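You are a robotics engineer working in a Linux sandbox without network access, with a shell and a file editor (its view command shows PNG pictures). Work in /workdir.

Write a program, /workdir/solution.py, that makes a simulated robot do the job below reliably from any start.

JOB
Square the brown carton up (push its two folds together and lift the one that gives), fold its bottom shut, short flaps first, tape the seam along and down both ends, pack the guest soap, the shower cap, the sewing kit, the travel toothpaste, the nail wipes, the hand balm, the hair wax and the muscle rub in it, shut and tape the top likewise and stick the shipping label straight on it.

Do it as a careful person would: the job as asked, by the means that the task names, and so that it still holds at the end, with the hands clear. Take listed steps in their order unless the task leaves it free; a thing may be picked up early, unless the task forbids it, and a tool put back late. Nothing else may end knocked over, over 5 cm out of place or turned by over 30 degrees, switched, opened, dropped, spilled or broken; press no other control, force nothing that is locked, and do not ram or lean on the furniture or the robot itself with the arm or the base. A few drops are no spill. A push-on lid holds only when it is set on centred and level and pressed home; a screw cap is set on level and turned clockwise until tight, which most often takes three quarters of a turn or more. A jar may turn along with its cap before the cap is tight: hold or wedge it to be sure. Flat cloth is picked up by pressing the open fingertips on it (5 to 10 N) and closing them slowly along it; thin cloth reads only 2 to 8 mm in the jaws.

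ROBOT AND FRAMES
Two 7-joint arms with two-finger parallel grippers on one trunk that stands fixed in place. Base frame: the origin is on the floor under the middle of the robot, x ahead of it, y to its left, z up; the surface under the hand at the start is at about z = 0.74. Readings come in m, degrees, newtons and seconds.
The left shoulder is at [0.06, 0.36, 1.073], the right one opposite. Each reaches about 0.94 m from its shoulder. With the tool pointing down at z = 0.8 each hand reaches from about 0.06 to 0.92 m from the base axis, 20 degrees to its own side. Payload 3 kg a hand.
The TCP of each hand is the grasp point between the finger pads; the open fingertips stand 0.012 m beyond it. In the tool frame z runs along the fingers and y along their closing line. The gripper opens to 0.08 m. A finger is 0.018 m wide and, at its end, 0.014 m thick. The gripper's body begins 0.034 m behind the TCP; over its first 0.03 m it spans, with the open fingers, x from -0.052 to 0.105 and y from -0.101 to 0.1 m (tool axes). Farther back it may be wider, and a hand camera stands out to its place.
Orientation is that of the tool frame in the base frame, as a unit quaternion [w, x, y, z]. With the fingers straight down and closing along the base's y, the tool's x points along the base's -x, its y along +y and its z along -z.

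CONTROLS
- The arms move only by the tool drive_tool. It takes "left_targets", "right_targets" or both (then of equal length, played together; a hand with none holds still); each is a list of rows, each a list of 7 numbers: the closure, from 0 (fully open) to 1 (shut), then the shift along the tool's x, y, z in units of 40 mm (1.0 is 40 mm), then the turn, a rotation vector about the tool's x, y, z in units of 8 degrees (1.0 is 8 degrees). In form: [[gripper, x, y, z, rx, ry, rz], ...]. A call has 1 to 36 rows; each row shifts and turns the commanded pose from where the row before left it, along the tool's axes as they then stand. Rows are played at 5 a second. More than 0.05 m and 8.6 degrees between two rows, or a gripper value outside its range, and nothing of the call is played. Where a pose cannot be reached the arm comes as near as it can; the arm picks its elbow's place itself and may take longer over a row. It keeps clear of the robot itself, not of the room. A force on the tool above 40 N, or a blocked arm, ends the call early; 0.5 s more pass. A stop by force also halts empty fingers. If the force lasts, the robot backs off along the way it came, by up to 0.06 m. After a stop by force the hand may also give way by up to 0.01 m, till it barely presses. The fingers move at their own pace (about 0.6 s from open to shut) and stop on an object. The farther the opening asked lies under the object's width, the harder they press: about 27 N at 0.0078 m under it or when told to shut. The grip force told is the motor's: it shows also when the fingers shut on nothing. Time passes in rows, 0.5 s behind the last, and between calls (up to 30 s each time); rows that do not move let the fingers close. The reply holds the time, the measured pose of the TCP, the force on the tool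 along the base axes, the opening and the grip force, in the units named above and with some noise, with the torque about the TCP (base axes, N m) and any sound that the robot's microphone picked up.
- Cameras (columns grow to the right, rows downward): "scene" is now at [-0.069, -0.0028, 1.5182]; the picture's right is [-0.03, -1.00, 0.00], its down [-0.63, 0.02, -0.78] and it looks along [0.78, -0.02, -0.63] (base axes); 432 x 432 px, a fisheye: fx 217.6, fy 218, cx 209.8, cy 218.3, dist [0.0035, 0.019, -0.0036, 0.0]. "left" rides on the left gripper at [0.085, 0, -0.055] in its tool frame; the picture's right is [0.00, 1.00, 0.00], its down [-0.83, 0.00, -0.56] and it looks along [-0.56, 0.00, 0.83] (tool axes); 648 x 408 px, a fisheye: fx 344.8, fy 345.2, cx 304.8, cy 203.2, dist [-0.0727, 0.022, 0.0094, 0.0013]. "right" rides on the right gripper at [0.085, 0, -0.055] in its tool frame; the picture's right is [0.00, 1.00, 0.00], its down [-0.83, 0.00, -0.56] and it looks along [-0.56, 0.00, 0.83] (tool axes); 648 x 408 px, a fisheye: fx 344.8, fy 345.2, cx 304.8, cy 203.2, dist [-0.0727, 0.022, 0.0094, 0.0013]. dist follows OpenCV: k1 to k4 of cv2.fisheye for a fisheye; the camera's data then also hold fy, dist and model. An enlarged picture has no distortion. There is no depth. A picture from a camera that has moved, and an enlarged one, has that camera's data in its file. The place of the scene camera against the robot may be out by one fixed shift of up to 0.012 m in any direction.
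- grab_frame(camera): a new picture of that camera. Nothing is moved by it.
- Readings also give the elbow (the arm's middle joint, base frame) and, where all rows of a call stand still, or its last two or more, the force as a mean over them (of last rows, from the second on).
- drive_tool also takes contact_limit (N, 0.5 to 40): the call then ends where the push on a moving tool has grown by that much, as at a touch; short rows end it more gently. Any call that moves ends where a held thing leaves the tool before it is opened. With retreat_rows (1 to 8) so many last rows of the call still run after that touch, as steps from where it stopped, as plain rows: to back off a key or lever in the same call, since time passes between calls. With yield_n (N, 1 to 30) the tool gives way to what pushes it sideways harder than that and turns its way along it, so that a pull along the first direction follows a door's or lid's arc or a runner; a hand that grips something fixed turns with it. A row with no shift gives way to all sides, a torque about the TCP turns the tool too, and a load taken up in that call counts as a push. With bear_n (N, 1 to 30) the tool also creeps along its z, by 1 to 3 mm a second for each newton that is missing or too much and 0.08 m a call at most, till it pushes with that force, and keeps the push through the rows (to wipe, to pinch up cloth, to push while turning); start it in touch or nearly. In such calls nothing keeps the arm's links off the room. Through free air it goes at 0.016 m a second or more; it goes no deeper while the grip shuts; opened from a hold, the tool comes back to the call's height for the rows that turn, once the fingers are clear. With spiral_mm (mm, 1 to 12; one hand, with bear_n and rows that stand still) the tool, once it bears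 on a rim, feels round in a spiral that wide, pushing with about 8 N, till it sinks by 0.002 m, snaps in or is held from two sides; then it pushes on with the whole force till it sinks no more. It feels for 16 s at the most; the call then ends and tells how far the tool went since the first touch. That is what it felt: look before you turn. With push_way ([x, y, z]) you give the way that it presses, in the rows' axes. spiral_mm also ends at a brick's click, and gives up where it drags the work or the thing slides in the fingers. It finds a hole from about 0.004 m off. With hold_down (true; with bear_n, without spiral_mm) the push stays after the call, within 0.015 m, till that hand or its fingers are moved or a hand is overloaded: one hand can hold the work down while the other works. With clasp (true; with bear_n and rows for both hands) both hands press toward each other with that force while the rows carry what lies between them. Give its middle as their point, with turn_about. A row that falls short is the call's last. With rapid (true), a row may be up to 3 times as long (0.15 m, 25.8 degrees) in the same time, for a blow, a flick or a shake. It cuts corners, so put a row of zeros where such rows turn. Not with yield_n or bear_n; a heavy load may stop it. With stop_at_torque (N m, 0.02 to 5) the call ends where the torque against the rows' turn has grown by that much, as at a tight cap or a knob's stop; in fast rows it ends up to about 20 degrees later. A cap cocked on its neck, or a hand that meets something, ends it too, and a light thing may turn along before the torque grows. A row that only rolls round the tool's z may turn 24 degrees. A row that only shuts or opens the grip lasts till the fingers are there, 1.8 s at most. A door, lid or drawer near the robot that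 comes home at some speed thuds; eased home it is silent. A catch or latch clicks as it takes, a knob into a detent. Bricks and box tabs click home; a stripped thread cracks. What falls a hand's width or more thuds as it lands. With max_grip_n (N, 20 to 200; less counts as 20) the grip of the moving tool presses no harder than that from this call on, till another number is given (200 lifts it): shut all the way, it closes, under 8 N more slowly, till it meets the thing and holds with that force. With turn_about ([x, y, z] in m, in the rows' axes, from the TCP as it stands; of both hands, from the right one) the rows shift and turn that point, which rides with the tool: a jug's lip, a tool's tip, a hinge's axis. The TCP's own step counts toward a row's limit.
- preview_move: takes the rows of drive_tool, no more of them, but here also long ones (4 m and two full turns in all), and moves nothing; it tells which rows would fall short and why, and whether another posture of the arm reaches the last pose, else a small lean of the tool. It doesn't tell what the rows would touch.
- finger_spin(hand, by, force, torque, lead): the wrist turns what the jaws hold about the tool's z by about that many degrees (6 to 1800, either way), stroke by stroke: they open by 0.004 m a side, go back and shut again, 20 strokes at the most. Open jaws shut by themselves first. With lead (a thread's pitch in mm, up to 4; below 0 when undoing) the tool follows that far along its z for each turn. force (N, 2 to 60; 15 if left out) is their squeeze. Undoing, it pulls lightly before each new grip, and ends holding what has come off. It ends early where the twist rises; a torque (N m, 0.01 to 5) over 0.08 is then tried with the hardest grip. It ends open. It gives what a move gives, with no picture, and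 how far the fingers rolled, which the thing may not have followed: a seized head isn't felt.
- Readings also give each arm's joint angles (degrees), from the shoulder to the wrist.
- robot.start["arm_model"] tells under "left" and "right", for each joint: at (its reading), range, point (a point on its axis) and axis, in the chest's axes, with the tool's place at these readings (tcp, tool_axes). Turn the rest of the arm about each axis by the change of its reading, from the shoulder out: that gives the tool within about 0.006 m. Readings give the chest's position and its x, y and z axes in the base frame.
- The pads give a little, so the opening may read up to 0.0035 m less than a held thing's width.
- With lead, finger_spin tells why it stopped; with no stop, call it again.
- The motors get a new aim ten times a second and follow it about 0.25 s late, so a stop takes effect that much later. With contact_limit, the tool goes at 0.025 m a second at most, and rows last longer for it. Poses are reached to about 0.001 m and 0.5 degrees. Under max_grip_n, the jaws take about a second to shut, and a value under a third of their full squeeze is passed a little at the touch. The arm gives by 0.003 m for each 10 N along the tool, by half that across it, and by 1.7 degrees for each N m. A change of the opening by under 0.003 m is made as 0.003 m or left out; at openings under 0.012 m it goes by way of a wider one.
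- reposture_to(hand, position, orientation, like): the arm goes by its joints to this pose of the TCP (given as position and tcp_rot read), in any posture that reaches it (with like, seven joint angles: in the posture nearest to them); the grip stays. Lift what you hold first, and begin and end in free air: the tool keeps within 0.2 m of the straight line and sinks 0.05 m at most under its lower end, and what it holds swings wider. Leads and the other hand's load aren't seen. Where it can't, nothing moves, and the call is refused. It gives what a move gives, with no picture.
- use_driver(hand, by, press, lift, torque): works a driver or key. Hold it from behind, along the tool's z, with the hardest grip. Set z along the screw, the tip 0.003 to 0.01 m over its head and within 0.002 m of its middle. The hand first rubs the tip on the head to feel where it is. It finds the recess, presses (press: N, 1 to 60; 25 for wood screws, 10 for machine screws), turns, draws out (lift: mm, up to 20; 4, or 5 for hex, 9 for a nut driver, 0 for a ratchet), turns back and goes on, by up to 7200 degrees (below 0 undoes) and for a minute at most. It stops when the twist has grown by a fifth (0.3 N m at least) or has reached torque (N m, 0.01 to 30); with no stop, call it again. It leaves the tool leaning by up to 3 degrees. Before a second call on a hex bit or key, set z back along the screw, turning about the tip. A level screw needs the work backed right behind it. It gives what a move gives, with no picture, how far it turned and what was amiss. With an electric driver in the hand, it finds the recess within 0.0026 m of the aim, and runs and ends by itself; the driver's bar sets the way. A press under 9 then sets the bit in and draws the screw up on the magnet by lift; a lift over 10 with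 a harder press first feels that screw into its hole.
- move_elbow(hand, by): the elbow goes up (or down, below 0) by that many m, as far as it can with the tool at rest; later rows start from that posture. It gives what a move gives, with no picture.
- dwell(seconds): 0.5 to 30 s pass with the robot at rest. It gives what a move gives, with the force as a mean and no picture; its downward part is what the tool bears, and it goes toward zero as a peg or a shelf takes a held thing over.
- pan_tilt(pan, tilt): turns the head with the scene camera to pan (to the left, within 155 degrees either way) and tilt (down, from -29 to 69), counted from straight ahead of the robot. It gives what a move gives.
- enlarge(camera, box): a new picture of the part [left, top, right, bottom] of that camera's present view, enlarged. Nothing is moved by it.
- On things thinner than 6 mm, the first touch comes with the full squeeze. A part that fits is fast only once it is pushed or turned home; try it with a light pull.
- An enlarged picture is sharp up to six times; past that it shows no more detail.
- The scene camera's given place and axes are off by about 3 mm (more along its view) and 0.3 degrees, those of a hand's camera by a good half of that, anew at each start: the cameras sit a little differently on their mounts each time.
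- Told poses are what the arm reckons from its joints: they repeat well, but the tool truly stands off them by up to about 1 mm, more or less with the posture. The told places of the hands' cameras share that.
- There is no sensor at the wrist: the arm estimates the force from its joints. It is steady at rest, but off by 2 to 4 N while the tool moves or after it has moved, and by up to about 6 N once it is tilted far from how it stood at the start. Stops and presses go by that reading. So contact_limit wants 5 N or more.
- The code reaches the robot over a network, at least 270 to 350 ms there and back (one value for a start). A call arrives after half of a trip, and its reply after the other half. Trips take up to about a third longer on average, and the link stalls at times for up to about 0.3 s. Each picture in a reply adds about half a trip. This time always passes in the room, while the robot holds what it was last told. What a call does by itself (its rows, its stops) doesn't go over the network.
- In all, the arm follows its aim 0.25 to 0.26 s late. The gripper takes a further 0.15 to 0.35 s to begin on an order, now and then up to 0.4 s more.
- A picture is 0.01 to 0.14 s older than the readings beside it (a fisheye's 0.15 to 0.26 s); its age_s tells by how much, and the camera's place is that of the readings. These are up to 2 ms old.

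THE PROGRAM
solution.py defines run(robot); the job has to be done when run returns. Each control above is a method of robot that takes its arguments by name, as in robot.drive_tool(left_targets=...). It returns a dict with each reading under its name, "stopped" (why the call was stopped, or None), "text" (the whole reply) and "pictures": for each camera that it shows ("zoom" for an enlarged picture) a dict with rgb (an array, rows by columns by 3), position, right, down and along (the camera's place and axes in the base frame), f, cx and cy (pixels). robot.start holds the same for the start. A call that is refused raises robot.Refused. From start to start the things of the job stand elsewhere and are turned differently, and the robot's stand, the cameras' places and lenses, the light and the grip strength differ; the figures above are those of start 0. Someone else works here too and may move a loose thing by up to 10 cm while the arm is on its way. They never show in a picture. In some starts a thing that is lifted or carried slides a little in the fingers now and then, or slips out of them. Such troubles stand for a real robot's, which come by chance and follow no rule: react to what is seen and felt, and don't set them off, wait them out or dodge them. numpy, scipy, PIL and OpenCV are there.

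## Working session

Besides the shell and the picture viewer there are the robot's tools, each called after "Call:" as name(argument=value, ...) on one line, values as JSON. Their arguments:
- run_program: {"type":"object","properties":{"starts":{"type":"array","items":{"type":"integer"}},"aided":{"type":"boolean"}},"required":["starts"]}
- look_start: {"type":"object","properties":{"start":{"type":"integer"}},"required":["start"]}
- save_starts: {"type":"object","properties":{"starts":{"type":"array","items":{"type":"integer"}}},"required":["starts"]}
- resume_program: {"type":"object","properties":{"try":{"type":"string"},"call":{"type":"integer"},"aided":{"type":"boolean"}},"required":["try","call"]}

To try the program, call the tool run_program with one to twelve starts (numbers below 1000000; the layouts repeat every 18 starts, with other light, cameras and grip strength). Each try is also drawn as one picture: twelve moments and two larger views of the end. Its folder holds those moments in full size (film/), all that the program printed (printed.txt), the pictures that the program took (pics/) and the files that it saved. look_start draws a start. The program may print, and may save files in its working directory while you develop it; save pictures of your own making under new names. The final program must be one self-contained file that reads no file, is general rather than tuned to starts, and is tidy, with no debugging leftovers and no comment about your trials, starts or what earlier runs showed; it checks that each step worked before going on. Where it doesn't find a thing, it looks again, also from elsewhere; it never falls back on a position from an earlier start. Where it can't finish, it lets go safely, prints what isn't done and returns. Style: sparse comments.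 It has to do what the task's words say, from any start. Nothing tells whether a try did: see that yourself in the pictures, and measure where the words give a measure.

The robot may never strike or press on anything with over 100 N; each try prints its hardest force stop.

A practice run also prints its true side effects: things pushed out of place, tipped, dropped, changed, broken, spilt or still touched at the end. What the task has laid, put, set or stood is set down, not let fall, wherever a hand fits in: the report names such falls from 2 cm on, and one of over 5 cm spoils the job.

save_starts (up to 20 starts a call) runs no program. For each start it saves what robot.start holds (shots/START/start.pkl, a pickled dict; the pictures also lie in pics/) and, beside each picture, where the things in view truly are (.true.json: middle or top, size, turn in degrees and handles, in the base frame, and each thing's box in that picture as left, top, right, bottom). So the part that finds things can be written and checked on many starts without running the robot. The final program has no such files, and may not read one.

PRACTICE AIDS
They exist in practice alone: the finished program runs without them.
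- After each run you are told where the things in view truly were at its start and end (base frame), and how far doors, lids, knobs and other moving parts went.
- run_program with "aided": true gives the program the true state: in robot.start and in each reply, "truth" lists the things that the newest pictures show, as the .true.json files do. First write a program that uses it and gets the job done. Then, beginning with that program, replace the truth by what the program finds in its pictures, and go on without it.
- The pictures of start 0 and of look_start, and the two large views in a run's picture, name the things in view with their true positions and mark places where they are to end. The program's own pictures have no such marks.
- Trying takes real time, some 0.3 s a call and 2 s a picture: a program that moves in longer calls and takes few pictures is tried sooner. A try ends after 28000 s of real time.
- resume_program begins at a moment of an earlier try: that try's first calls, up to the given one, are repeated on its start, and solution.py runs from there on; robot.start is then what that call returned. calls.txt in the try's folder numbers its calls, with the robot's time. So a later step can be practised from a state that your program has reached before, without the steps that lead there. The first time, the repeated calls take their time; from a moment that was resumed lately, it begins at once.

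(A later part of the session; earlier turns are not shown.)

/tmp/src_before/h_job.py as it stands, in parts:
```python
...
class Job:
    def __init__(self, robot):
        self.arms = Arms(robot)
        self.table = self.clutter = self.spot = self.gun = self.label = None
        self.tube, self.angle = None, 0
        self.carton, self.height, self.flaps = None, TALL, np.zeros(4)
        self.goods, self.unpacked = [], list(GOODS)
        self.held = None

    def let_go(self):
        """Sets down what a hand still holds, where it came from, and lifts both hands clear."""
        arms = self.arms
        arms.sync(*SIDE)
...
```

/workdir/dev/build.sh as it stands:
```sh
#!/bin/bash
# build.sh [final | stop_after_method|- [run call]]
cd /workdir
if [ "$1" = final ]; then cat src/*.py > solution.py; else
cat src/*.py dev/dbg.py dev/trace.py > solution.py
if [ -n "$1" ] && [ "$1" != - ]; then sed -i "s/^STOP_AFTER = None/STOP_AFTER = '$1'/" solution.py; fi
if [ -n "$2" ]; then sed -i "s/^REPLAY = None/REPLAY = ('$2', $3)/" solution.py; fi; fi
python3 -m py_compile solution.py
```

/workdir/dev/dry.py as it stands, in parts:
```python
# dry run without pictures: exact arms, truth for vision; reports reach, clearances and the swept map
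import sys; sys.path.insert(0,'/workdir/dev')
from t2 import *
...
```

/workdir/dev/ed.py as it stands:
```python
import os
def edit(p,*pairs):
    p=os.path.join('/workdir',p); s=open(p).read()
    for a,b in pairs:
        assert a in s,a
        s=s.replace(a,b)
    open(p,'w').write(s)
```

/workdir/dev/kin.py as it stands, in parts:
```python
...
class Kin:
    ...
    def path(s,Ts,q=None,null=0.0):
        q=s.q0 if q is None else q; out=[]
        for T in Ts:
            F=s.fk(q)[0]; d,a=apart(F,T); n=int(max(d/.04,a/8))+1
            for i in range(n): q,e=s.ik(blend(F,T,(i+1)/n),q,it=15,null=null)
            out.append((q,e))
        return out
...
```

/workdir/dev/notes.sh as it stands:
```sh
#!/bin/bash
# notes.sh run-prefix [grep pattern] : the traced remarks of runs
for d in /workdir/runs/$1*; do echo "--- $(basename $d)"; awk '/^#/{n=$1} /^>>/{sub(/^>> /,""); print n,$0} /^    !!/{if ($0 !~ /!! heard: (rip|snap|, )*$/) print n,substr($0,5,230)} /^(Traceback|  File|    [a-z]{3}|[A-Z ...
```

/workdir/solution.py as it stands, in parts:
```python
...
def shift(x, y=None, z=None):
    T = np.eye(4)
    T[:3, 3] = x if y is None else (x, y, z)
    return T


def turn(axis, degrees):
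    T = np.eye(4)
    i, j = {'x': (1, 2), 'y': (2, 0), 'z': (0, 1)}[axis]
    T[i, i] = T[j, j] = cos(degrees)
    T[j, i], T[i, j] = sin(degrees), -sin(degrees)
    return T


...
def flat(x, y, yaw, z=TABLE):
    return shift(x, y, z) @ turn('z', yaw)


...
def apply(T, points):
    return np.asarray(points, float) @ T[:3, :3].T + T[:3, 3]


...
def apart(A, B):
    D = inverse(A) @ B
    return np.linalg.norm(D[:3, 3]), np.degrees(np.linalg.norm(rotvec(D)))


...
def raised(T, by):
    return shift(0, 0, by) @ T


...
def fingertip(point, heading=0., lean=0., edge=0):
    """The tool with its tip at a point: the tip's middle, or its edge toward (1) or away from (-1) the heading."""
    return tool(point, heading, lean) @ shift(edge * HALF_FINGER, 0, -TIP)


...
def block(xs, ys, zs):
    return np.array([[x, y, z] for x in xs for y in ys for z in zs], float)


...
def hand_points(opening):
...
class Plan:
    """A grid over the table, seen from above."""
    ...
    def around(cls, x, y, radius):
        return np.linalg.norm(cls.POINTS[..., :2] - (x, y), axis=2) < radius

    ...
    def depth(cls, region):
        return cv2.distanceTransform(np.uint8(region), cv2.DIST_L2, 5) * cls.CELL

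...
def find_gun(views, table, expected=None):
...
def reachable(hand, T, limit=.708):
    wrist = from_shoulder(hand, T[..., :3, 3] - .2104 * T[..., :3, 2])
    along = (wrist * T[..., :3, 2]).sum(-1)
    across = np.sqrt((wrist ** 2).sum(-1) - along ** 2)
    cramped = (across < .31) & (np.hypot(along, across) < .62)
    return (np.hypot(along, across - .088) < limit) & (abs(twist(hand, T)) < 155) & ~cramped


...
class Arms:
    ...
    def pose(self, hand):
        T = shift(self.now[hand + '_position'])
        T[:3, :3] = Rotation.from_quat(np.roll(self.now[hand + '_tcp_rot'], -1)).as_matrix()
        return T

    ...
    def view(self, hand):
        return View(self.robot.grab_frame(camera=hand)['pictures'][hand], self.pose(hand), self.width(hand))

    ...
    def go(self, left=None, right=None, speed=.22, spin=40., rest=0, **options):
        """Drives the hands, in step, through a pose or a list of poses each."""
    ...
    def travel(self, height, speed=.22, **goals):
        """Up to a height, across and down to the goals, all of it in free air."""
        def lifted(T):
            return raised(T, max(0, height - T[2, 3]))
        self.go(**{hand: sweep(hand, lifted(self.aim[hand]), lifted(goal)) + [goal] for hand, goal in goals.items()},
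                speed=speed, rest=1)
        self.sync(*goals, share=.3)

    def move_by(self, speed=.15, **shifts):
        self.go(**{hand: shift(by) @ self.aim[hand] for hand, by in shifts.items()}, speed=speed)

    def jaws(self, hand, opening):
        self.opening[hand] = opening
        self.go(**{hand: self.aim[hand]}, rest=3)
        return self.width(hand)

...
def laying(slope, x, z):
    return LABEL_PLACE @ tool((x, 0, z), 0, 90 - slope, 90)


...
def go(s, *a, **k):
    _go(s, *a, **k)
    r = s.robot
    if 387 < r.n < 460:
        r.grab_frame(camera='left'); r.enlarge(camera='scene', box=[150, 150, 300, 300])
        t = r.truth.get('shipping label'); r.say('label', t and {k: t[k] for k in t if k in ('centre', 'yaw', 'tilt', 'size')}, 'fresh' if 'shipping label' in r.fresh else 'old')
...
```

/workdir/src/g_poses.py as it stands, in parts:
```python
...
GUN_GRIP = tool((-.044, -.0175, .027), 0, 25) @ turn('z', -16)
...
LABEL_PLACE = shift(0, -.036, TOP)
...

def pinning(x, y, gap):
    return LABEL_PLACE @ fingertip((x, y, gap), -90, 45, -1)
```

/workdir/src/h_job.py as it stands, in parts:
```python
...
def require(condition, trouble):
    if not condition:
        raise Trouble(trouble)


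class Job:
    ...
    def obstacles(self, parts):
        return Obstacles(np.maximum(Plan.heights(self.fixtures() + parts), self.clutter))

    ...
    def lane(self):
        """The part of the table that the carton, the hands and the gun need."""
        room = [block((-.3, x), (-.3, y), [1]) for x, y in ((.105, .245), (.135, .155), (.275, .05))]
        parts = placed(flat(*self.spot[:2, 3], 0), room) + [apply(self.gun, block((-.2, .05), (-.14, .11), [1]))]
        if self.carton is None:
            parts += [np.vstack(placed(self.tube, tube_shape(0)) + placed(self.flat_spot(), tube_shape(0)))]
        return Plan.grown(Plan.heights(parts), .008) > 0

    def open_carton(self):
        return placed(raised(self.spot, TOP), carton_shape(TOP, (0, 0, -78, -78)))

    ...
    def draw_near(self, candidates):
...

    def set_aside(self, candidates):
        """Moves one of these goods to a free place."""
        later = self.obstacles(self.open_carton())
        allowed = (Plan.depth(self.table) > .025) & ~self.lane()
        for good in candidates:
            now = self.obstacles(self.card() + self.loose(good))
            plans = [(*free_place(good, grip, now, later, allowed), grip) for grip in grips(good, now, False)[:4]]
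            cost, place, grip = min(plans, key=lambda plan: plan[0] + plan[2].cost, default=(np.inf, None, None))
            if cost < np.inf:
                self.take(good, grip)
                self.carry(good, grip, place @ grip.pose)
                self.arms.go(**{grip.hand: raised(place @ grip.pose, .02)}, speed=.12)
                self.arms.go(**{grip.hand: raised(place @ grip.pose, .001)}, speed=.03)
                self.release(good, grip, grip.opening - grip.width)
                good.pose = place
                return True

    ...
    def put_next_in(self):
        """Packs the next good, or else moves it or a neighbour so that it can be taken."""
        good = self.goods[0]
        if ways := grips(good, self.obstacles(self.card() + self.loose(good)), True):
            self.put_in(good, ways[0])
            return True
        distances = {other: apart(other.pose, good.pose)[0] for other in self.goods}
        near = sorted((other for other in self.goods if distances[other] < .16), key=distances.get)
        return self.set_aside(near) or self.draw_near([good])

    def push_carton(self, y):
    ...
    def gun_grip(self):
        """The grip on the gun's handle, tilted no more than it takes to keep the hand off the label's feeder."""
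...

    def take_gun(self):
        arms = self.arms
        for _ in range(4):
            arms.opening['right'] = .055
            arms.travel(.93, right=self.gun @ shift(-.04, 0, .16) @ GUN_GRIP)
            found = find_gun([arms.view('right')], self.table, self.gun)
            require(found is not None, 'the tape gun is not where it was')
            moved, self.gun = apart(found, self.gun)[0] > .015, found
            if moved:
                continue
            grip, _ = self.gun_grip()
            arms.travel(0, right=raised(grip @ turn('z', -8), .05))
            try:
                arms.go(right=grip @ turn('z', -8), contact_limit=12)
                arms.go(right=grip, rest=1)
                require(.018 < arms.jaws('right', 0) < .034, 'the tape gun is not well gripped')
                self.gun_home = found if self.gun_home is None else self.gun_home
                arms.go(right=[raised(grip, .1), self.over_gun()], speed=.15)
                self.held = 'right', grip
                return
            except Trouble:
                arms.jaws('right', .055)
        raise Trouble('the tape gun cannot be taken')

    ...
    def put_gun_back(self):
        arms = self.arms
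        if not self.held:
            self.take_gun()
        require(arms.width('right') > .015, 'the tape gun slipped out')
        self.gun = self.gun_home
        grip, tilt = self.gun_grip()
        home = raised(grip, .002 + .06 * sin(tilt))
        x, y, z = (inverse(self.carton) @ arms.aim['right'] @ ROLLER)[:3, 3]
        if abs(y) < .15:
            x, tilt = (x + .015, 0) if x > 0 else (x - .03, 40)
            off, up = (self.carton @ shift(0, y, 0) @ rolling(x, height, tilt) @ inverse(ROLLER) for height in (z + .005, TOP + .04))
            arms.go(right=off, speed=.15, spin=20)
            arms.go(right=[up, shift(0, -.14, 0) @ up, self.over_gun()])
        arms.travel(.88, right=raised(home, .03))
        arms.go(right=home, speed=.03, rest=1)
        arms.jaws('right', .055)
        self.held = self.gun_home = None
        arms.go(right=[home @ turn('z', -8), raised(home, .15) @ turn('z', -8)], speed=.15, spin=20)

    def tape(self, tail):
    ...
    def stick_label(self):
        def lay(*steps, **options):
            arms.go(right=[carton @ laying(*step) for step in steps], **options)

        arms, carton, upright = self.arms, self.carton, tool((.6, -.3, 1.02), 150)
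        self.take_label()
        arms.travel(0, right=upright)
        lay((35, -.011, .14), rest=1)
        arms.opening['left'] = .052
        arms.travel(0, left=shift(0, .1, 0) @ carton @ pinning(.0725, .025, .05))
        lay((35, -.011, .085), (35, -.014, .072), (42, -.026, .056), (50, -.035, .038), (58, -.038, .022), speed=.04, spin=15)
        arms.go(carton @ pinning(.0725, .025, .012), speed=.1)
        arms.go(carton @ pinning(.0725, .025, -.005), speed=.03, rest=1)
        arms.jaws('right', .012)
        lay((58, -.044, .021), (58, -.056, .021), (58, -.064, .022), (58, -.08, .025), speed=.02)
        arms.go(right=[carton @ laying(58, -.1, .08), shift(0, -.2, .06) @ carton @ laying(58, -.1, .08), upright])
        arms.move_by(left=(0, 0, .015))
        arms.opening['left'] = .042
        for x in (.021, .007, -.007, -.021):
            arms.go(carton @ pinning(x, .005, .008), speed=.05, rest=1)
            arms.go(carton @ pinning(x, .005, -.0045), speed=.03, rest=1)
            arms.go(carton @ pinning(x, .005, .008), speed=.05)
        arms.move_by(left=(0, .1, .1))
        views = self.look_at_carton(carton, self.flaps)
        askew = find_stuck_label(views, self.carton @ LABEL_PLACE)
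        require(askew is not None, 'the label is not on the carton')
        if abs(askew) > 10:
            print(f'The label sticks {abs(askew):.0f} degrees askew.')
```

View /tmp/a.png

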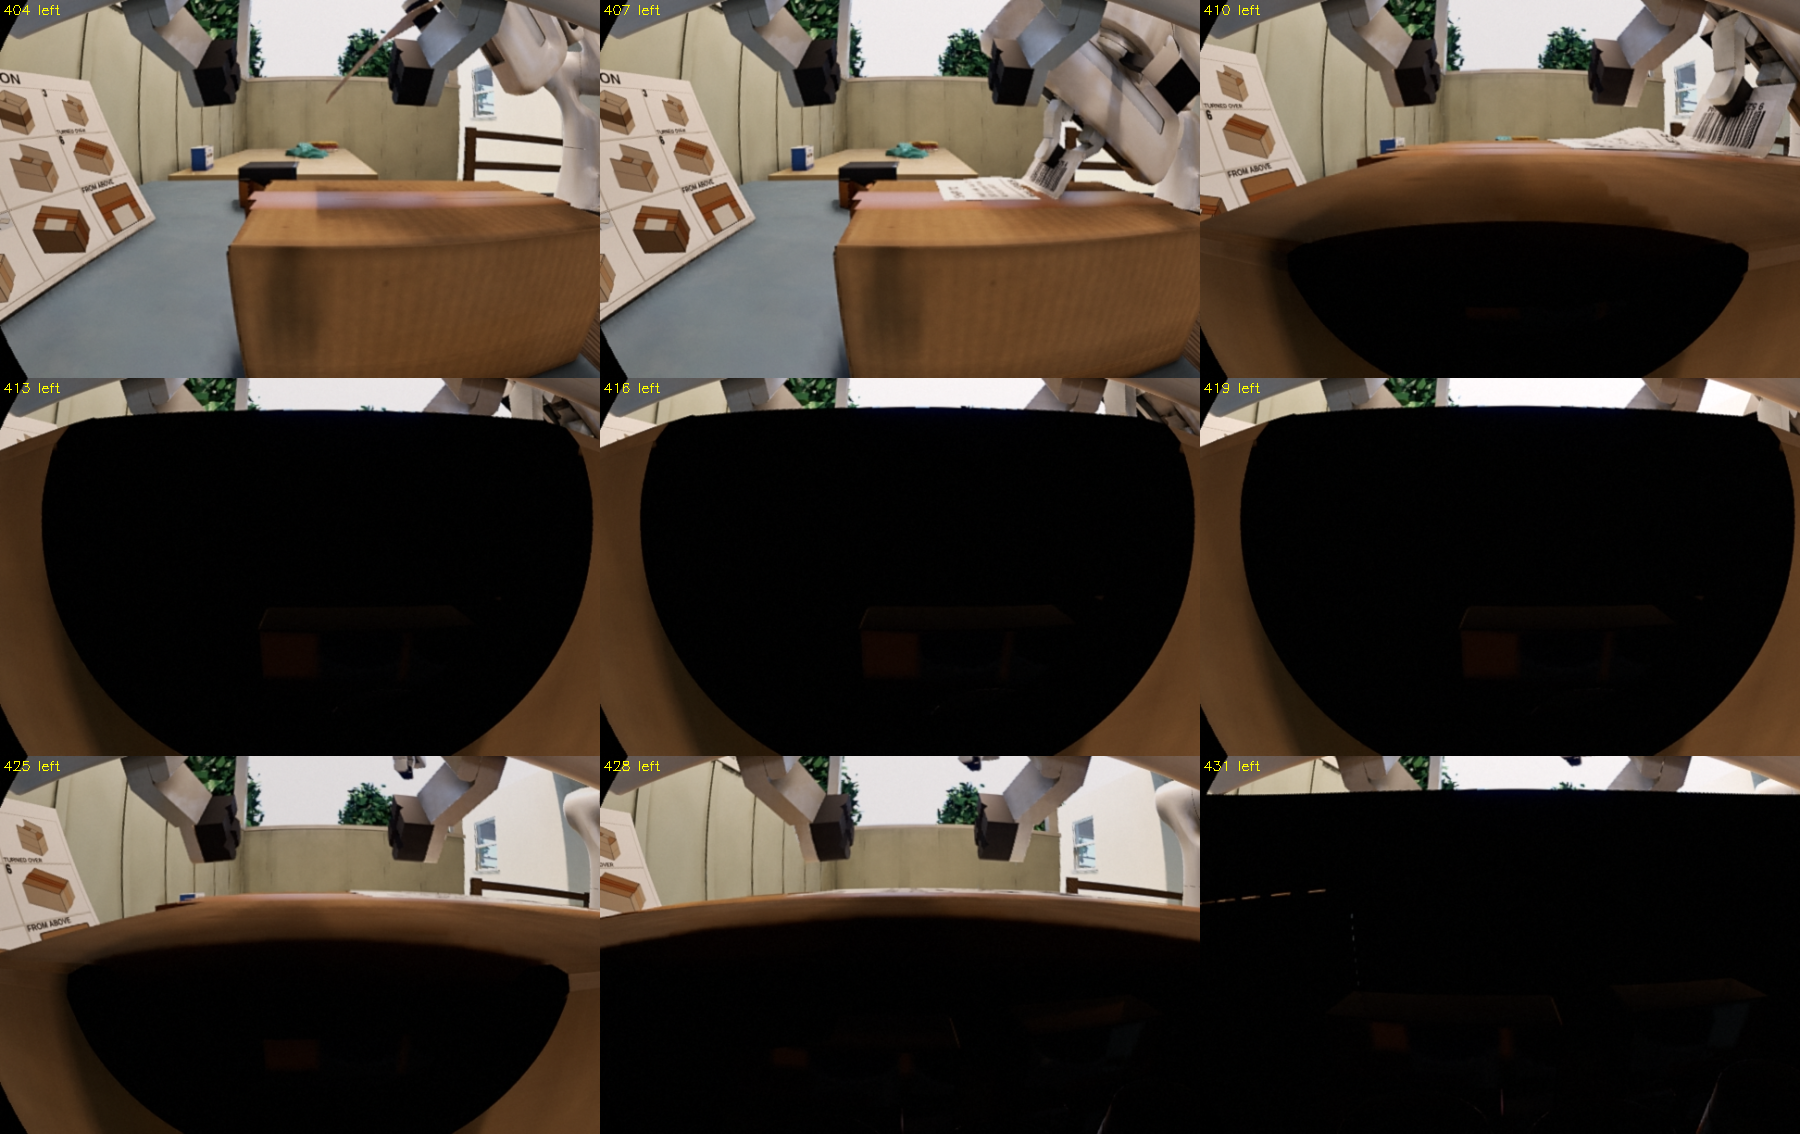

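```bash
cd /workdir
cat > /tmp/e.py <<'P'
import sys; sys.path.insert(0,'/workdir/dev')
from ed import edit
edit('/workdir/src/g_poses.py',
('''def pinning(x, y, gap):
    return LABEL_PLACE @ fingertip((x, y, gap), -90, 45, -1)''',
'''def pinning(gap):
    """The nearer finger of the open left hand on the label's far end, the hand clear of the right one."""
    return LABEL_PLACE @ shift(.04, .025, gap) @ turn('y', -4) @ fingertip((.0325, 0, 0), -90, 45, -1)


def smoothing(x, y, gap):
    return LABEL_PLACE @ fingertip((x, y, gap), -90, 15, -1)'''))
edit('/workdir/src/h_job.py',
('pinning(.0725, .025, .05)','pinning(.05)'),
('pinning(.0725, .025, .012)','pinning(.012)'),
('pinning(.0725, .025, -.005)','pinning(-.006)'),
('''        arms.move_by(left=(0, 0, .015))
        arms.opening['left'] = .042
        for x in (.021, .007, -.007, -.021):
            arms.go(carton @ pinning(x, .005, .008), speed=.05, rest=1)
            arms.go(carton @ pinning(x, .005, -.0045), speed=.03, rest=1)
            arms.go(carton @ pinning(x, .005, .008), speed=.05)
''','''        arms.move_by(left=(0, 0, .03))
        arms.opening['left'] = 0
        arms.travel(0, left=carton @ smoothing(.038, .022, .025))
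        for x, y, _ in block((.038, 0, -.038), (.022, -.018), [0]):
            arms.go(carton @ smoothing(x, y, .01), speed=.05, rest=1)
            arms.go(carton @ smoothing(x, y, -.004), speed=.03, rest=1)
            arms.go(carton @ smoothing(x, y, .01), speed=.05)
'''),
('''    def set_aside(self, candidates):
        """Moves one of these goods to a free place."""
        later = self.obstacles(self.open_carton())
        allowed = (Plan.depth(self.table) > .025) & ~self.lane()
''','''    def set_aside(self, candidates, shunned=False):
        """Moves one of these goods to a free place."""
        later = self.obstacles(self.open_carton())
        allowed = (Plan.depth(self.table) > .025) & ~(self.lane() | shunned)
'''),
('''        distances = {other: apart(other.pose, good.pose)[0] for other in self.goods}
        near = sorted((other for other in self.goods if distances[other] < .16), key=distances.get)
        return self.set_aside(near) or self.draw_near([good])
''','''        distances = {other: apart(other.pose, good.pose)[0] for other in self.goods[1:]}
        near = sorted((other for other in distances if distances[other] < .14), key=distances.get)
        own, round_it = (Plan.around(*good.pose[:2, 3], radius) for radius in (.02, .14))
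        return self.set_aside([good], own) or self.set_aside(near, round_it) or self.draw_near([good])
'''),
('''    def take_gun(self):
        arms = self.arms
        for _ in range(4):
            arms.opening['right'] = .055
            arms.travel(.93, right=self.gun @ shift(-.04, 0, .16) @ GUN_GRIP)
            found = find_gun([arms.view('right')], self.table, self.gun)
            require(found is not None, 'the tape gun is not where it was')
            moved, self.gun = apart(found, self.gun)[0] > .015, found
            if moved:
                continue
            grip, _ = self.gun_grip()
            arms.travel(0, right=raised(grip @ turn('z', -8), .05))
            try:
                arms.go(right=grip @ turn('z', -8), contact_limit=12)
                arms.go(right=grip, rest=1)
                require(.018 < arms.jaws('right', 0) < .034, 'the tape gun is not well gripped')
                self.gun_home = found if self.gun_home is None else self.gun_home
''','''    def look_at_gun(self):
        """Tells whether it lies where it was thought to."""
        self.arms.opening['right'] = .055
        self.arms.travel(.92, right=self.gun @ shift(-.04, 0, .16) @ GUN_GRIP)
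        found = find_gun([self.arms.view('right')], self.table, self.gun)
        require(found is not None, 'the tape gun is not where it was')
        (distance, angle), self.gun = apart(found, self.gun), found
        return distance < .02 and angle < 12

    def take_gun(self):
        arms = self.arms
        for back in (0, .004, .008, .012):
            if not self.look_at_gun():
                continue
            grip, tilt = self.gun_grip()
            beside = shift(-(back + .0005 * tilt) * self.gun[:3, 0]) @ grip @ turn('z', -8)
            arms.travel(0, right=raised(beside, .05))
            try:
                arms.go(right=beside, contact_limit=12)
                arms.go(right=grip, speed=.04, rest=1)
                require(.018 < arms.jaws('right', 0) < .034, 'the tape gun is not well gripped')
                self.gun_home = self.gun if self.gun_home is None else self.gun_home
'''),
('''        self.held = self.gun_home = None
        arms.go(right=[home @ turn('z', -8), raised(home, .15) @ turn('z', -8)], speed=.15, spin=20)
''','''        self.held = None
        arms.go(right=[home @ turn('z', -8), raised(home, .15) @ turn('z', -8)], speed=.15, spin=20)
        require(self.look_at_gun(), 'the tape gun is not back in its place')
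        self.gun_home = None
'''))
P
python3 /tmp/e.py; dev/build.sh; grep -n "_gun\b\|take_gun" dev/trace.py | head; python3 - <<'P'
import sys; sys.path.insert(0,'/workdir')
import importlib.util, numpy as np
sp=importlib.util.spec_from_file_location('s','/workdir/solution.py'); s=importlib.util.module_from_spec(sp); sp.loader.exec_module(s)
np.set_printoptions(precision=4,suppress=True)
for name,T,o in (('pin',s.pinning(0),.052),('smooth',s.smoothing(0,-.018,0),0)):
    P=s.apply(T,s.hand_points(o)); over=(abs(P[:,0])<s.END)&(abs(P[:,1])<s.FLANK+.004)
    i=np.argsort(P[over,2])[:8]; print(name,P[over][i]-(0,0,s.TOP))
    print(s.reachable('left',s.flat(.645,0,0,.74+s.TOP)@T))
P
```

```text
33:def _gun(s, r): r.say('gun', _e(s.gun, r.fresh.get('red tape gun')))
34:for _n, _a in dict(see_goods=_goods, survey=_survey, look_at_tube=_tube, look_at_carton=_carton, approach=_approach, take_gun=_gun).items(): _wrap(_n, _a)
pin [[ 0.0588  0.0746 -0.0036]
 [ 0.0728  0.0746 -0.0027]
 [ 0.0867  0.0746 -0.0017]
 [ 0.0325 -0.011  -0.0005]
 [ 0.0395 -0.011  -0.    ]
 [ 0.0465 -0.011   0.0005]
 [ 0.0984 -0.011   0.0041]
 [ 0.1053 -0.011   0.0046]]
True
smooth [[-0.014  -0.054   0.    ]
 [ 0.     -0.054   0.    ]
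 [-0.007  -0.054   0.    ]
 [ 0.007  -0.054   0.    ]
 [ 0.     -0.054   0.    ]
 [ 0.014  -0.054   0.    ]
 [-0.014  -0.0627  0.0023]
 [-0.007  -0.0627  0.0023]]
True
```

```bash
cd /workdir; python3 - <<'P'
import sys; sys.path.insert(0,'/workdir')
import importlib.util, numpy as np
from scipy.spatial.distance import cdist
sp=importlib.util.spec_from_file_location('s','/workdir/solution.py'); s=importlib.util.module_from_spec(sp); sp.loader.exec_module(s)
np.set_printoptions(precision=4,suppress=True)
def dense(o):
    return np.vstack([s.hand_points(o), s.block((-.025,0,.025),np.linspace(-.101,.101,30),(-.045,-.06,-.08,-.1))])
for lean,tilt in ((45,0),(45,-4),(42,-4),(40,-4)):
    T=s.LABEL_PLACE@s.shift(.04,.025,0)@s.turn('y',tilt)@s.fingertip((.0325,0,0),-90,lean,-1)
    P=s.apply(T,dense(.052)); R=s.apply(s.laying(58,-.038,.022),dense(0))
    cam=s.apply(T,s.block((.073,),(-.014,.014),(-.045,)))-(0,0,s.TOP)
    print(lean,tilt,cdist(P,R).min().round(4),cam[:,1:].ravel())
P
```

```text
45 0 0.0216 [ 0.0746 -0.0049  0.0746 -0.0049]
45 -4 0.0178 [ 0.0746 -0.0036  0.0746 -0.0017]
42 -4 0.0173 [0.0747 0.0008 0.0747 0.0028]
40 -4 0.0165 [0.0747 0.0038 0.0747 0.0058]
```

```bash
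cd /workdir; sed -i "s/shift(.04, .025, gap) @ turn('y', -4) @ fingertip((.0325, 0, 0), -90, 45, -1)/shift(.042, .027, gap) @ turn('y', -3) @ fingertip((.0325, 0, 0), -90, 43, -1)/" src/g_poses.py; grep -n -A3 'def pinning' src/g_poses.py; sed -i "s/take_gun=_gun/look_at_gun=_gun/" dev/trace.py; dev/build.sh; (timeout 500 python3 dev/dry.py 13 7 2>&1 | tail -5)
```

```text
116:def pinning(gap):
117-    """The nearer finger of the open left hand on the label's far end, the hand clear of the right one."""
118-    return LABEL_PLACE @ shift(.042, .027, gap) @ turn('y', -3) @ fingertip((.0325, 0, 0), -90, 43, -1)
119-
13 ok t=296 calls=144 cpu=6 Sl:rub0 Sl:cap0 Sl:toot15 Sr:kit45 Sl:wipe45 42 Pl:soap10 42 Pl:cap0 44 Pr:kit0 40 Pl:toot0 38 Pl:wipe0 38 Pl:balm0 38 Pl:wax0 38 Pl:rub0 {}
7 ok t=274 calls=129 cpu=4 Sl:toot0 Sr:wipe45 PULLl cap Sl:cap20 40 Pl:soap0 42 Pl:cap0 42 Pl:kit10 40 Pl:toot0 38 Pr:wipe0 38 Pl:balm0 38 Pl:wax0 38 Pl:rub0 {}
```

Call:
run_program(starts=[115,116,109,124])

```text
start 115: the program ran to its end; ended at 936 s after 394 calls; force stops 0; side effects: guest soap was let fall 3 cm into its place; shower cap was let fall 2 cm into its place; hand balm was let fall 3 cm into its place; hair wax was let fall 3 cm into its place; muscle rub was let fall 3 cm into its place; picture: runs/090_start115/film.png
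truly, at the start (base frame, m): brown carton middle [0.705, -0.015, 0.742], turned -90.0 degrees; guest soap middle [0.62, 0.294, 0.753], turned 109.0 degrees; brown carton inside top [0.66, -0.015, 0.818], turned -90.0 degrees; shower cap middle [0.891, 0.089, 0.752], turned -66.0 degrees; sewing kit middle [0.884, 0.362, 0.751], turned 147.0 degrees; travel toothpaste middle [0.689, 0.187, 0.753], turned -134.0 degrees; nail wipes middle [0.874, -0.019, 0.755], turned 129.0 degrees; hand balm middle [0.778, 0.28, 0.758], turned 148.0 degrees; hair wax middle [0.75, 0.361, 0.758], turned 42.0 degrees; muscle rub middle [0.652, 0.387, 0.758], turned 1.0 degrees; shipping label middle [0.795, -0.505, 0.815], turned -90.0 degrees; brown carton back bottom flap middle [0.616, -0.165, 0.751], turned to 0.0 degrees (shut 90.0, open 0.0); brown carton back wall middle [0.705, -0.165, 0.751], turned to 178.0 degrees (shut 90.0, open 0.0); brown carton front bottom flap middle [0.616, -0.015, 0.742], turned to 0.0 degrees (shut 90.0, open 0.0); brown carton left bottom flap middle [0.62, 0.02, 0.748], turned to 0.0 degrees (shut 90.0, open 0.0); red tape gun middle [0.719, -0.371, 0.769], turned 2.0 degrees
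truly, at the end (base frame, m): brown carton middle [0.636, 0.077, 0.792], turned 1.0 degrees; shipping label middle [0.643, -0.035, 0.845], turned -88.0 degrees; brown carton front top flap middle [0.636, 0.039, 0.843], turned to 90.1 degrees (shut 90.0, open 0.0); brown carton back top flap middle [0.644, -0.038, 0.843], turned to 90.1 degrees (shut 90.0, open 0.0); brown carton left top flap middle [0.566, 0.0, 0.839], turned to 89.8 degrees (shut 90.0, open 0.0); brown carton back wall middle [0.645, -0.077, 0.792], turned to 92.5 degrees (shut 90.0, open 0.0); brown carton left wall middle [0.528, -0.002, 0.792], turned to 87.5 degrees (shut 90.0, open 0.0); red tape gun middle [0.716, -0.369, 0.769], turned 1.0 degrees
truly, parts that move: brown carton back bottom flap turns from 90 (shut) to 0 (open) degrees: 0 at the start, 0 to 90.3 on the way, 90 at the end; brown carton back wall turns from 90 (shut) to 0 (open) degrees: 178 at the start, 45 to 178 on the way, 92.5 at the end; brown carton front bottom flap turns from 90 (shut) to 0 (open) degrees: 0 at the start, -0.6 to 90.3 on the way, 90 at the end; brown carton left bottom flap turns from 90 (shut) to 0 (open) degrees: 0 at the start, 0 to 164.3 on the way, 89.7 at the end; brown carton back top flap turns from 90 (shut) to 0 (open) degrees: 0 at the start, -138.8 to 90.3 on the way, 90.1 at the end; brown carton left wall turns from 90 (shut) to 0 (open) degrees: 2 at the start, 2 to 135 on the way, 87.5 at the end; brown carton left top flap turns from 90 (shut) to 0 (open) degrees: 0 at the start, 0 to 107.7 on the way, 89.8 at the end; brown carton front top flap turns from 90 (shut) to 0 (open) degrees: 0 at the start, -139.2 to 90.3 on the way, 90.1 at the end

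start 116: the program ran to its end; ended at 1147 s after 505 calls; force stops 2, the hardest at 40 N; side effects: guest soap was let fall 3 cm into its place; sewing kit was let fall 4 cm into its place; hand balm was let fall 3 cm into its place; hair wax was let fall 4 cm into its place; muscle rub was let fall 3 cm into its place; picture: runs/090_start116/film.png
truly, at the start (base frame, m): brown carton middle [0.705, 0.035, 0.742], turned -90.0 degrees; guest soap middle [0.718, 0.224, 0.753], turned 69.0 degrees; brown carton inside top [0.66, 0.035, 0.818], turned -90.0 degrees; shower cap middle [0.894, 0.11, 0.752], turned 107.0 degrees; sewing kit middle [0.876, 0.272, 0.751], turned -83.0 degrees; travel toothpaste middle [0.878, -0.061, 0.753], turned -78.0 degrees; nail wipes middle [0.809, 0.408, 0.755], turned -143.0 degrees; hand balm middle [0.583, 0.211, 0.758], turned 81.0 degrees; hair wax middle [0.7, 0.392, 0.758], turned -112.0 degrees; muscle rub middle [0.767, 0.293, 0.758], turned 92.0 degrees; shipping label middle [0.795, -0.455, 0.815], turned -90.0 degrees; brown carton back bottom flap middle [0.616, -0.115, 0.751], turned to 0.0 degrees (shut 90.0, open 0.0); brown carton back wall middle [0.705, -0.115, 0.751], turned to 178.0 degrees (shut 90.0, open 0.0); red tape gun middle [0.719, -0.321, 0.769], turned 2.0 degrees; brown carton front bottom flap middle [0.616, 0.035, 0.742], turned to 0.0 degrees (shut 90.0, open 0.0); brown carton back top flap middle [0.794, -0.115, 0.751], turned to 0.0 degrees (shut 90.0, open 0.0)
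truly, at the end (base frame, m): brown carton middle [0.651, 0.064, 0.792], turned -1.0 degrees; brown carton inside top [0.65, -0.013, 0.748], turned -1.0 degrees; shipping label middle [0.646, -0.06, 0.845], turned -85.0 degrees; label feeder middle [0.821, -0.455, 0.777], turned -90.0 degrees; red tape gun middle [0.717, -0.318, 0.769], turned 3.0 degrees; brown carton front top flap middle [0.651, 0.026, 0.843], turned to 90.2 degrees (shut 90.0, open 0.0); brown carton left top flap middle [0.579, -0.01, 0.839], turned to 90.1 degrees (shut 90.0, open 0.0)
truly, parts that move: brown carton back bottom flap turns from 90 (shut) to 0 (open) degrees: 0 at the start, 0 to 90.3 on the way, 90 at the end; brown carton back wall turns from 90 (shut) to 0 (open) degrees: 178 at the start, 45 to 178 on the way, 92.5 at the end; brown carton front bottom flap turns from 90 (shut) to 0 (open) degrees: 0 at the start, -0.5 to 90.3 on the way, 90 at the end; brown carton back top flap turns from 90 (shut) to 0 (open) degrees: 0 at the start, -136.9 to 90.4 on the way, 90.4 at the end; brown carton left bottom flap turns from 90 (shut) to 0 (open) degrees: 0 at the start, 0 to 163.6 on the way, 89.7 at the end; brown carton left wall turns from 90 (shut) to 0 (open) degrees: 2 at the start, 2 to 135 on the way, 87.5 at the end; brown carton left top flap turns from 90 (shut) to 0 (open) degrees: 0 at the start, 0 to 108.1 on the way, 90.1 at the end; brown carton front top flap turns from 90 (shut) to 0 (open) degrees: 0 at the start, -138.8 to 90.3 on the way, 90.2 at the end
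Stopped because the label is not where it was. Not done: sticking the label on

start 109: the program ran to its end; ended at 4992 s after 2594 calls; force stops 0; side effects: parcel hair wax on the floor; guest soap was let fall 4 cm into its place; shower cap was let fall 3 cm into its place; sewing kit was let fall 4 cm into its place; hand balm was let fall 3 cm into its place; picture: runs/090_start109/film.png
truly, at the start (base frame, m): brown carton middle [0.693, -0.145, 0.742], turned -102.0 degrees; guest soap middle [0.783, 0.245, 0.753], turned 73.0 degrees; brown carton inside top [0.649, -0.136, 0.818], turned -102.0 degrees; shower cap middle [0.917, 0.187, 0.752], turned 21.0 degrees; sewing kit middle [0.901, -0.077, 0.751], turned 90.0 degrees; travel toothpaste middle [0.854, 0.039, 0.753], turned -40.0 degrees; nail wipes middle [0.757, 0.092, 0.755], turned 106.0 degrees; hand balm middle [0.657, 0.27, 0.758], turned 173.0 degrees; hair wax middle [0.552, 0.037, 0.758], turned -171.0 degrees; muscle rub middle [0.639, 0.138, 0.758], turned 149.0 degrees; shipping label middle [0.773, -0.653, 0.815], turned -67.0 degrees; brown carton back bottom flap middle [0.576, -0.274, 0.751], turned to 0.0 degrees (shut 90.0, open 0.0); brown carton back wall middle [0.663, -0.292, 0.751], turned to 178.0 degrees (shut 90.0, open 0.0); brown carton front bottom flap middle [0.606, -0.127, 0.742], turned to 0.0 degrees (shut 90.0, open 0.0); brown carton left bottom flap middle [0.617, -0.093, 0.748], turned to 0.0 degrees (shut 90.0, open 0.0); brown carton left wall middle [0.7, -0.11, 0.748], turned to 2.0 degrees (shut 90.0, open 0.0)
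truly, at the end (base frame, m): brown carton middle [0.641, 0.082, 0.795], turned 0.0 degrees; guest soap middle [0.647, -0.018, 0.756], turned 179.0 degrees; brown carton inside top [0.641, 0.006, 0.749], turned 0.0 degrees; shower cap middle [0.714, -0.026, 0.76], turned -3.0 degrees; sewing kit middle [0.578, -0.013, 0.759], turned 179.0 degrees; travel toothpaste middle [0.691, -0.03, 0.785], turned -4.0 degrees; nail wipes middle [0.598, -0.016, 0.785], turned -3.0 degrees; hand balm middle [0.699, 0.016, 0.767], turned -140.0 degrees; hair wax middle [0.279, 0.055, 0.02], turned -81.0 degrees; muscle rub middle [0.712, 0.324, 0.758], turned 176.0 degrees; shipping label middle [0.773, -0.653, 0.815], turned -67.0 degrees; brown carton front top flap middle [0.641, 0.117, 0.858], turned to -73.1 degrees (shut 90.0, open 0.0); brown carton left top flap middle [0.531, 0.003, 0.879], turned to 0.0 degrees (shut 90.0, open 0.0); brown carton right top flap middle [0.755, 0.003, 0.879], turned to -0.0 degrees (shut 90.0, open 0.0); brown carton back top flap middle [0.646, -0.109, 0.855], turned to -71.0 degrees (shut 90.0, open 0.0); brown carton left wall middle [0.531, 0.004, 0.794], turned to 88.0 degrees (shut 90.0, open 0.0)
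truly, parts that move: brown carton back bottom flap turns from 90 (shut) to 0 (open) degrees: 0 at the start, 0 to 90.3 on the way, 88.9 at the end; brown carton back wall turns from 90 (shut) to 0 (open) degrees: 178 at the start, 45 to 178 on the way, 92 at the end; brown carton front bottom flap turns from 90 (shut) to 0 (open) degrees: 0 at the start, -0.6 to 90.3 on the way, 89.3 at the end; brown carton left bottom flap turns from 90 (shut) to 0 (open) degrees: 0 at the start, 0 to 163.1 on the way, 89.7 at the end; brown carton left wall turns from 90 (shut) to 0 (open) degrees: 2 at the start, 2 to 135 on the way, 88 at the end; brown carton back top flap turns from 90 (shut) to 0 (open) degrees: 0 at the start, -136.8 to 1 on the way, -71 at the end; brown carton left top flap turns from 90 (shut) to 0 (open) degrees: 0 at the start, 0 to 0 on the way, 0 at the end; brown carton front top flap turns from 90 (shut) to 0 (open) degrees: 0 at the start, -141.3 to 0.6 on the way, -73.1 at the end
Stopped because the goods cannot be taken. Not done: packing the goods, folding the short top flaps, shutting and taping the top, sticking the label on

start 124: the program ran to its end; ended at 914 s after 399 calls; force stops 0; side effects: guest soap was let fall 4 cm into its place; shower cap was let fall 3 cm into its place; sewing kit was let fall 3 cm into its place; hand balm was let fall 3 cm into its place; hair wax was let fall 4 cm into its place; muscle rub was let fall 3 cm into its place; picture: runs/090_start124/film.png
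truly, at the start (base frame, m): brown carton middle [0.743, 0.019, 0.742], turned -102.0 degrees; guest soap middle [0.645, 0.222, 0.753], turned 150.0 degrees; brown carton inside top [0.699, 0.029, 0.818], turned -102.0 degrees; shower cap middle [0.775, 0.303, 0.752], turned -80.0 degrees; sewing kit middle [0.919, 0.145, 0.751], turned 151.0 degrees; travel toothpaste middle [0.931, 0.241, 0.753], turned -27.0 degrees; nail wipes middle [0.762, 0.397, 0.755], turned -150.0 degrees; hand balm middle [0.746, 0.2, 0.758], turned 65.0 degrees; hair wax middle [0.557, 0.266, 0.758], turned 78.0 degrees; muscle rub middle [0.641, 0.392, 0.758], turned -45.0 degrees; shipping label middle [0.697, -0.535, 0.815], turned -98.0 degrees; brown carton back bottom flap middle [0.624, -0.108, 0.751], turned to 0.0 degrees (shut 90.0, open 0.0); brown carton back wall middle [0.711, -0.127, 0.751], turned to 178.0 degrees (shut 90.0, open 0.0); brown carton front bottom flap middle [0.656, 0.038, 0.742], turned to 0.0 degrees (shut 90.0, open 0.0); brown carton back top flap middle [0.797, -0.146, 0.751], turned to 0.0 degrees (shut 90.0, open 0.0); brown carton left bottom flap middle [0.667, 0.072, 0.748], turned to 0.0 degrees (shut 90.0, open 0.0)
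truly, at the end (base frame, m): brown carton middle [0.635, 0.078, 0.792], turned 1.0 degrees; shipping label middle [0.649, -0.037, 0.845], turned -89.0 degrees; brown carton front top flap middle [0.636, 0.04, 0.843], turned to 90.1 degrees (shut 90.0, open 0.0); brown carton back top flap middle [0.643, -0.037, 0.843], turned to 90.1 degrees (shut 90.0, open 0.0); brown carton left top flap middle [0.566, 0.002, 0.839], turned to 89.8 degrees (shut 90.0, open 0.0); brown carton back wall middle [0.644, -0.076, 0.792], turned to 92.6 degrees (shut 90.0, open 0.0); brown carton left wall middle [0.528, -0.001, 0.792], turned to 87.4 degrees (shut 90.0, open 0.0); red tape gun middle [0.706, -0.395, 0.769], turned 2.0 degrees
truly, parts that move: brown carton back bottom flap turns from 90 (shut) to 0 (open) degrees: 0 at the start, 0 to 90.3 on the way, 90 at the end; brown carton back wall turns from 90 (shut) to 0 (open) degrees: 178 at the start, 45 to 178 on the way, 92.6 at the end; brown carton front bottom flap turns from 90 (shut) to 0 (open) degrees: 0 at the start, -0.4 to 90.3 on the way, 90 at the end; brown carton back top flap turns from 90 (shut) to 0 (open) degrees: 0 at the start, -138.7 to 90.3 on the way, 90.1 at the end; brown carton left bottom flap turns from 90 (shut) to 0 (open) degrees: 0 at the start, 0 to 164.6 on the way, 89.7 at the end; brown carton left wall turns from 90 (shut) to 0 (open) degrees: 2 at the start, 2 to 135 on the way, 87.4 at the end; brown carton left top flap turns from 90 (shut) to 0 (open) degrees: 0 at the start, 0 to 107.5 on the way, 89.8 at the end; brown carton front top flap turns from 90 (shut) to 0 (open) degrees: 0 at the start, -138.8 to 90.3 on the way, 90.1 at the end
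```

```bash
cd /workdir; dev/notes.sh 090_start109 . | grep '^#' | grep -v 'carton \[' | head -70 | cut -c1-200
```

```text
#6 goods soapnone  capnone  kitnone astenone ipesnone balmnone  waxnone  rubnone
#6 survey gun none label none flat none 1 spot [0.645 0.   ]
#6 == make_room t=6.2
#11 at muscle rub left lean 0 none
#22 at hand balm left lean 0 none
#33 at nail wipes left lean 0 none
#44 at guest soap left lean 0 none
#47 !! stopped in row 3 (left hand): the held thing left the tool; the commanded pose is now the measured one
#47 TROUBLE in make_room stopped in row 3 (left hand): the held thing left the tool; the commanded pose is now the measured one
#47 == let_go t=85.1
#52 == look_again t=95.2
#58 goods soapnone  capnone  kitnone astenone ipesnone balmnone  waxnone  rubnone
#61 tube [ 0.6925 -0.1463] -11.2 none 0 true []
#61 == make_room t=110.2
#66 at travel toothpaste left lean 25 none
#77 at shower cap left lean 40 none
#84 == slide_flat t=161.0
#87 !! heard: thud
#92 tube [0.6453 0.0362] 0.1 none 0 true []
#97 at sewing kit right lean 45 none
#104 at sewing kit right lean 25 none
#111 == bend_open t=227.6
#115 fold_height 2.9
#124 tube [0.645  0.0265] 0.2 none 76 true []
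#124 == stand_up t=261.1
#134 == fold_short_bottom t=288.5
#142 == straighten t=302.1
#153 == fold_long_bottom t=327.2
#161 == shut_bottom t=344.6
#161 == recentre t=344.6
#165 == tape t=353.3
#167 gun none
#193 == put_gun_back t=427.2
#201 gun none
#206 == turn_over t=456.5
#222 == straighten t=497.4
#222 == splay t=497.4
#230 == pack t=515.3
#230 == put_in guest soap t=515.3
#235 at guest soap left lean 0 none
#237 !! stopped in row 2 (left hand): the held thing left the tool; the commanded pose is now the measured one
#237 TROUBLE in put_in stopped in row 2 (left hand): the held thing left the tool; the commanded pose is now the measured one
#237 == let_go t=532.0
#240 == look_again t=536.7
#246 goods soapnone  capnone  kitnone astenone ipesnone balmnone  waxnone  rubnone
#249 == pack t=551.7
#249 == put_in guest soap t=551.7
#254 at guest soap left lean 0 none
#261 == put_in shower cap t=581.9
#265 at shower cap left lean 0 none
#272 == put_in sewing kit t=604.9
#277 at sewing kit right lean 0 none
#284 == put_in travel toothpaste t=635.3
#289 at travel toothpaste left lean 0 none
#296 == put_in nail wipes t=664.1
#300 at nail wipes left lean 0 none
#307 == put_in hand balm t=689.5
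#311 at hand balm left lean 0 none
#318 == push_carton t=714.4
#331 goods  waxnone
#337 goods  waxnone
#343 goods  waxnone  rubnone
#343 == push_carton t=757.1
#358 goods  waxnone  rubnone
#358 == push_carton t=787.8
#372 goods  waxnone
#378 goods  waxnone
#384 goods  waxnone  rubnone
#384 == push_carton t=834.4
#398 goods  waxnone  rubnone
```

```bash
cd /workdir; dev/notes.sh 090_start116 'TROUBLE|explains|CRASH|stopped|reach|thud|END|fold_h|left the|== (stick|shut|tape|put_gun)' | grep '^#' | cut -c1-220; dev/notes.sh 090_start115 'TROUBLE|explains|CRASH|stopped|reach|thud|END|fold_h|left the' | grep '^#' | cut -c1-220;  dev/notes.sh 090_start124 'TROUBLE|explains|CRASH|stopped|reach|thud|END|fold_h|left the' | grep '^#' | cut -c1-220
```

```text
#81 fold_height 1.0
#126 == shut_bottom t=285.1
#130 == tape t=293.9
#156 == put_gun_back t=367.4
#299 == shut_top t=706.5
#313 == tape t=746.8
#321 !! stopped in row 9 (right hand): the held thing left the tool; the commanded pose is now the measured one
#321 == put_gun_back t=766.8
#321 TROUBLE in put_gun_back the tape gun slipped out
#334 == put_gun_back t=785.8
#337 !! stopped in row 4 (right hand): the force on the tool passed its limit at 40 N (the readings are from after the stop); the commanded pose is now the measured one
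#337 TROUBLE in put_gun_back stopped in row 4 (right hand): the force on the tool passed its limit at 40 N (the readings are from after the stop); the commanded pose is now the measured one
#349 == put_gun_back t=807.9
#356 !! stopped in row 4 (right hand): the held thing left the tool; the commanded pose is now the measured one
#372 TROUBLE in tape stopped in row 9 (right hand): the held thing left the tool; the commanded pose is now the measured one
#385 == shut_top t=868.5
#408 == tape t=921.1
#435 == put_gun_back t=995.1
#448 == stick_label t=1023.6
#471 !! stopped in row 2 (left hand): the force on the tool passed its limit at 40 N (the readings are from after the stop); the commanded pose is now the measured one
#471 TROUBLE in stick_label stopped in row 2 (left hand): the force on the tool passed its limit at 40 N (the readings are from after the stop); the commanded pose is now the measured one
#486 == stick_label t=1116.6
#488 TROUBLE in stick_label the label is not where it was
#500 == stick_label t=1137.7
#502 TROUBLE in stick_label the label is not where it was
#505 END t= 1147.3
#9 TROUBLE in approach the travel toothpaste is not where it was
#77 fold_height 3.5
#394 END t= 934.5
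#72 fold_height 8.2
#75 fold_height 8.0
#78 fold_height 8.3
#399 END t= 913.3
```

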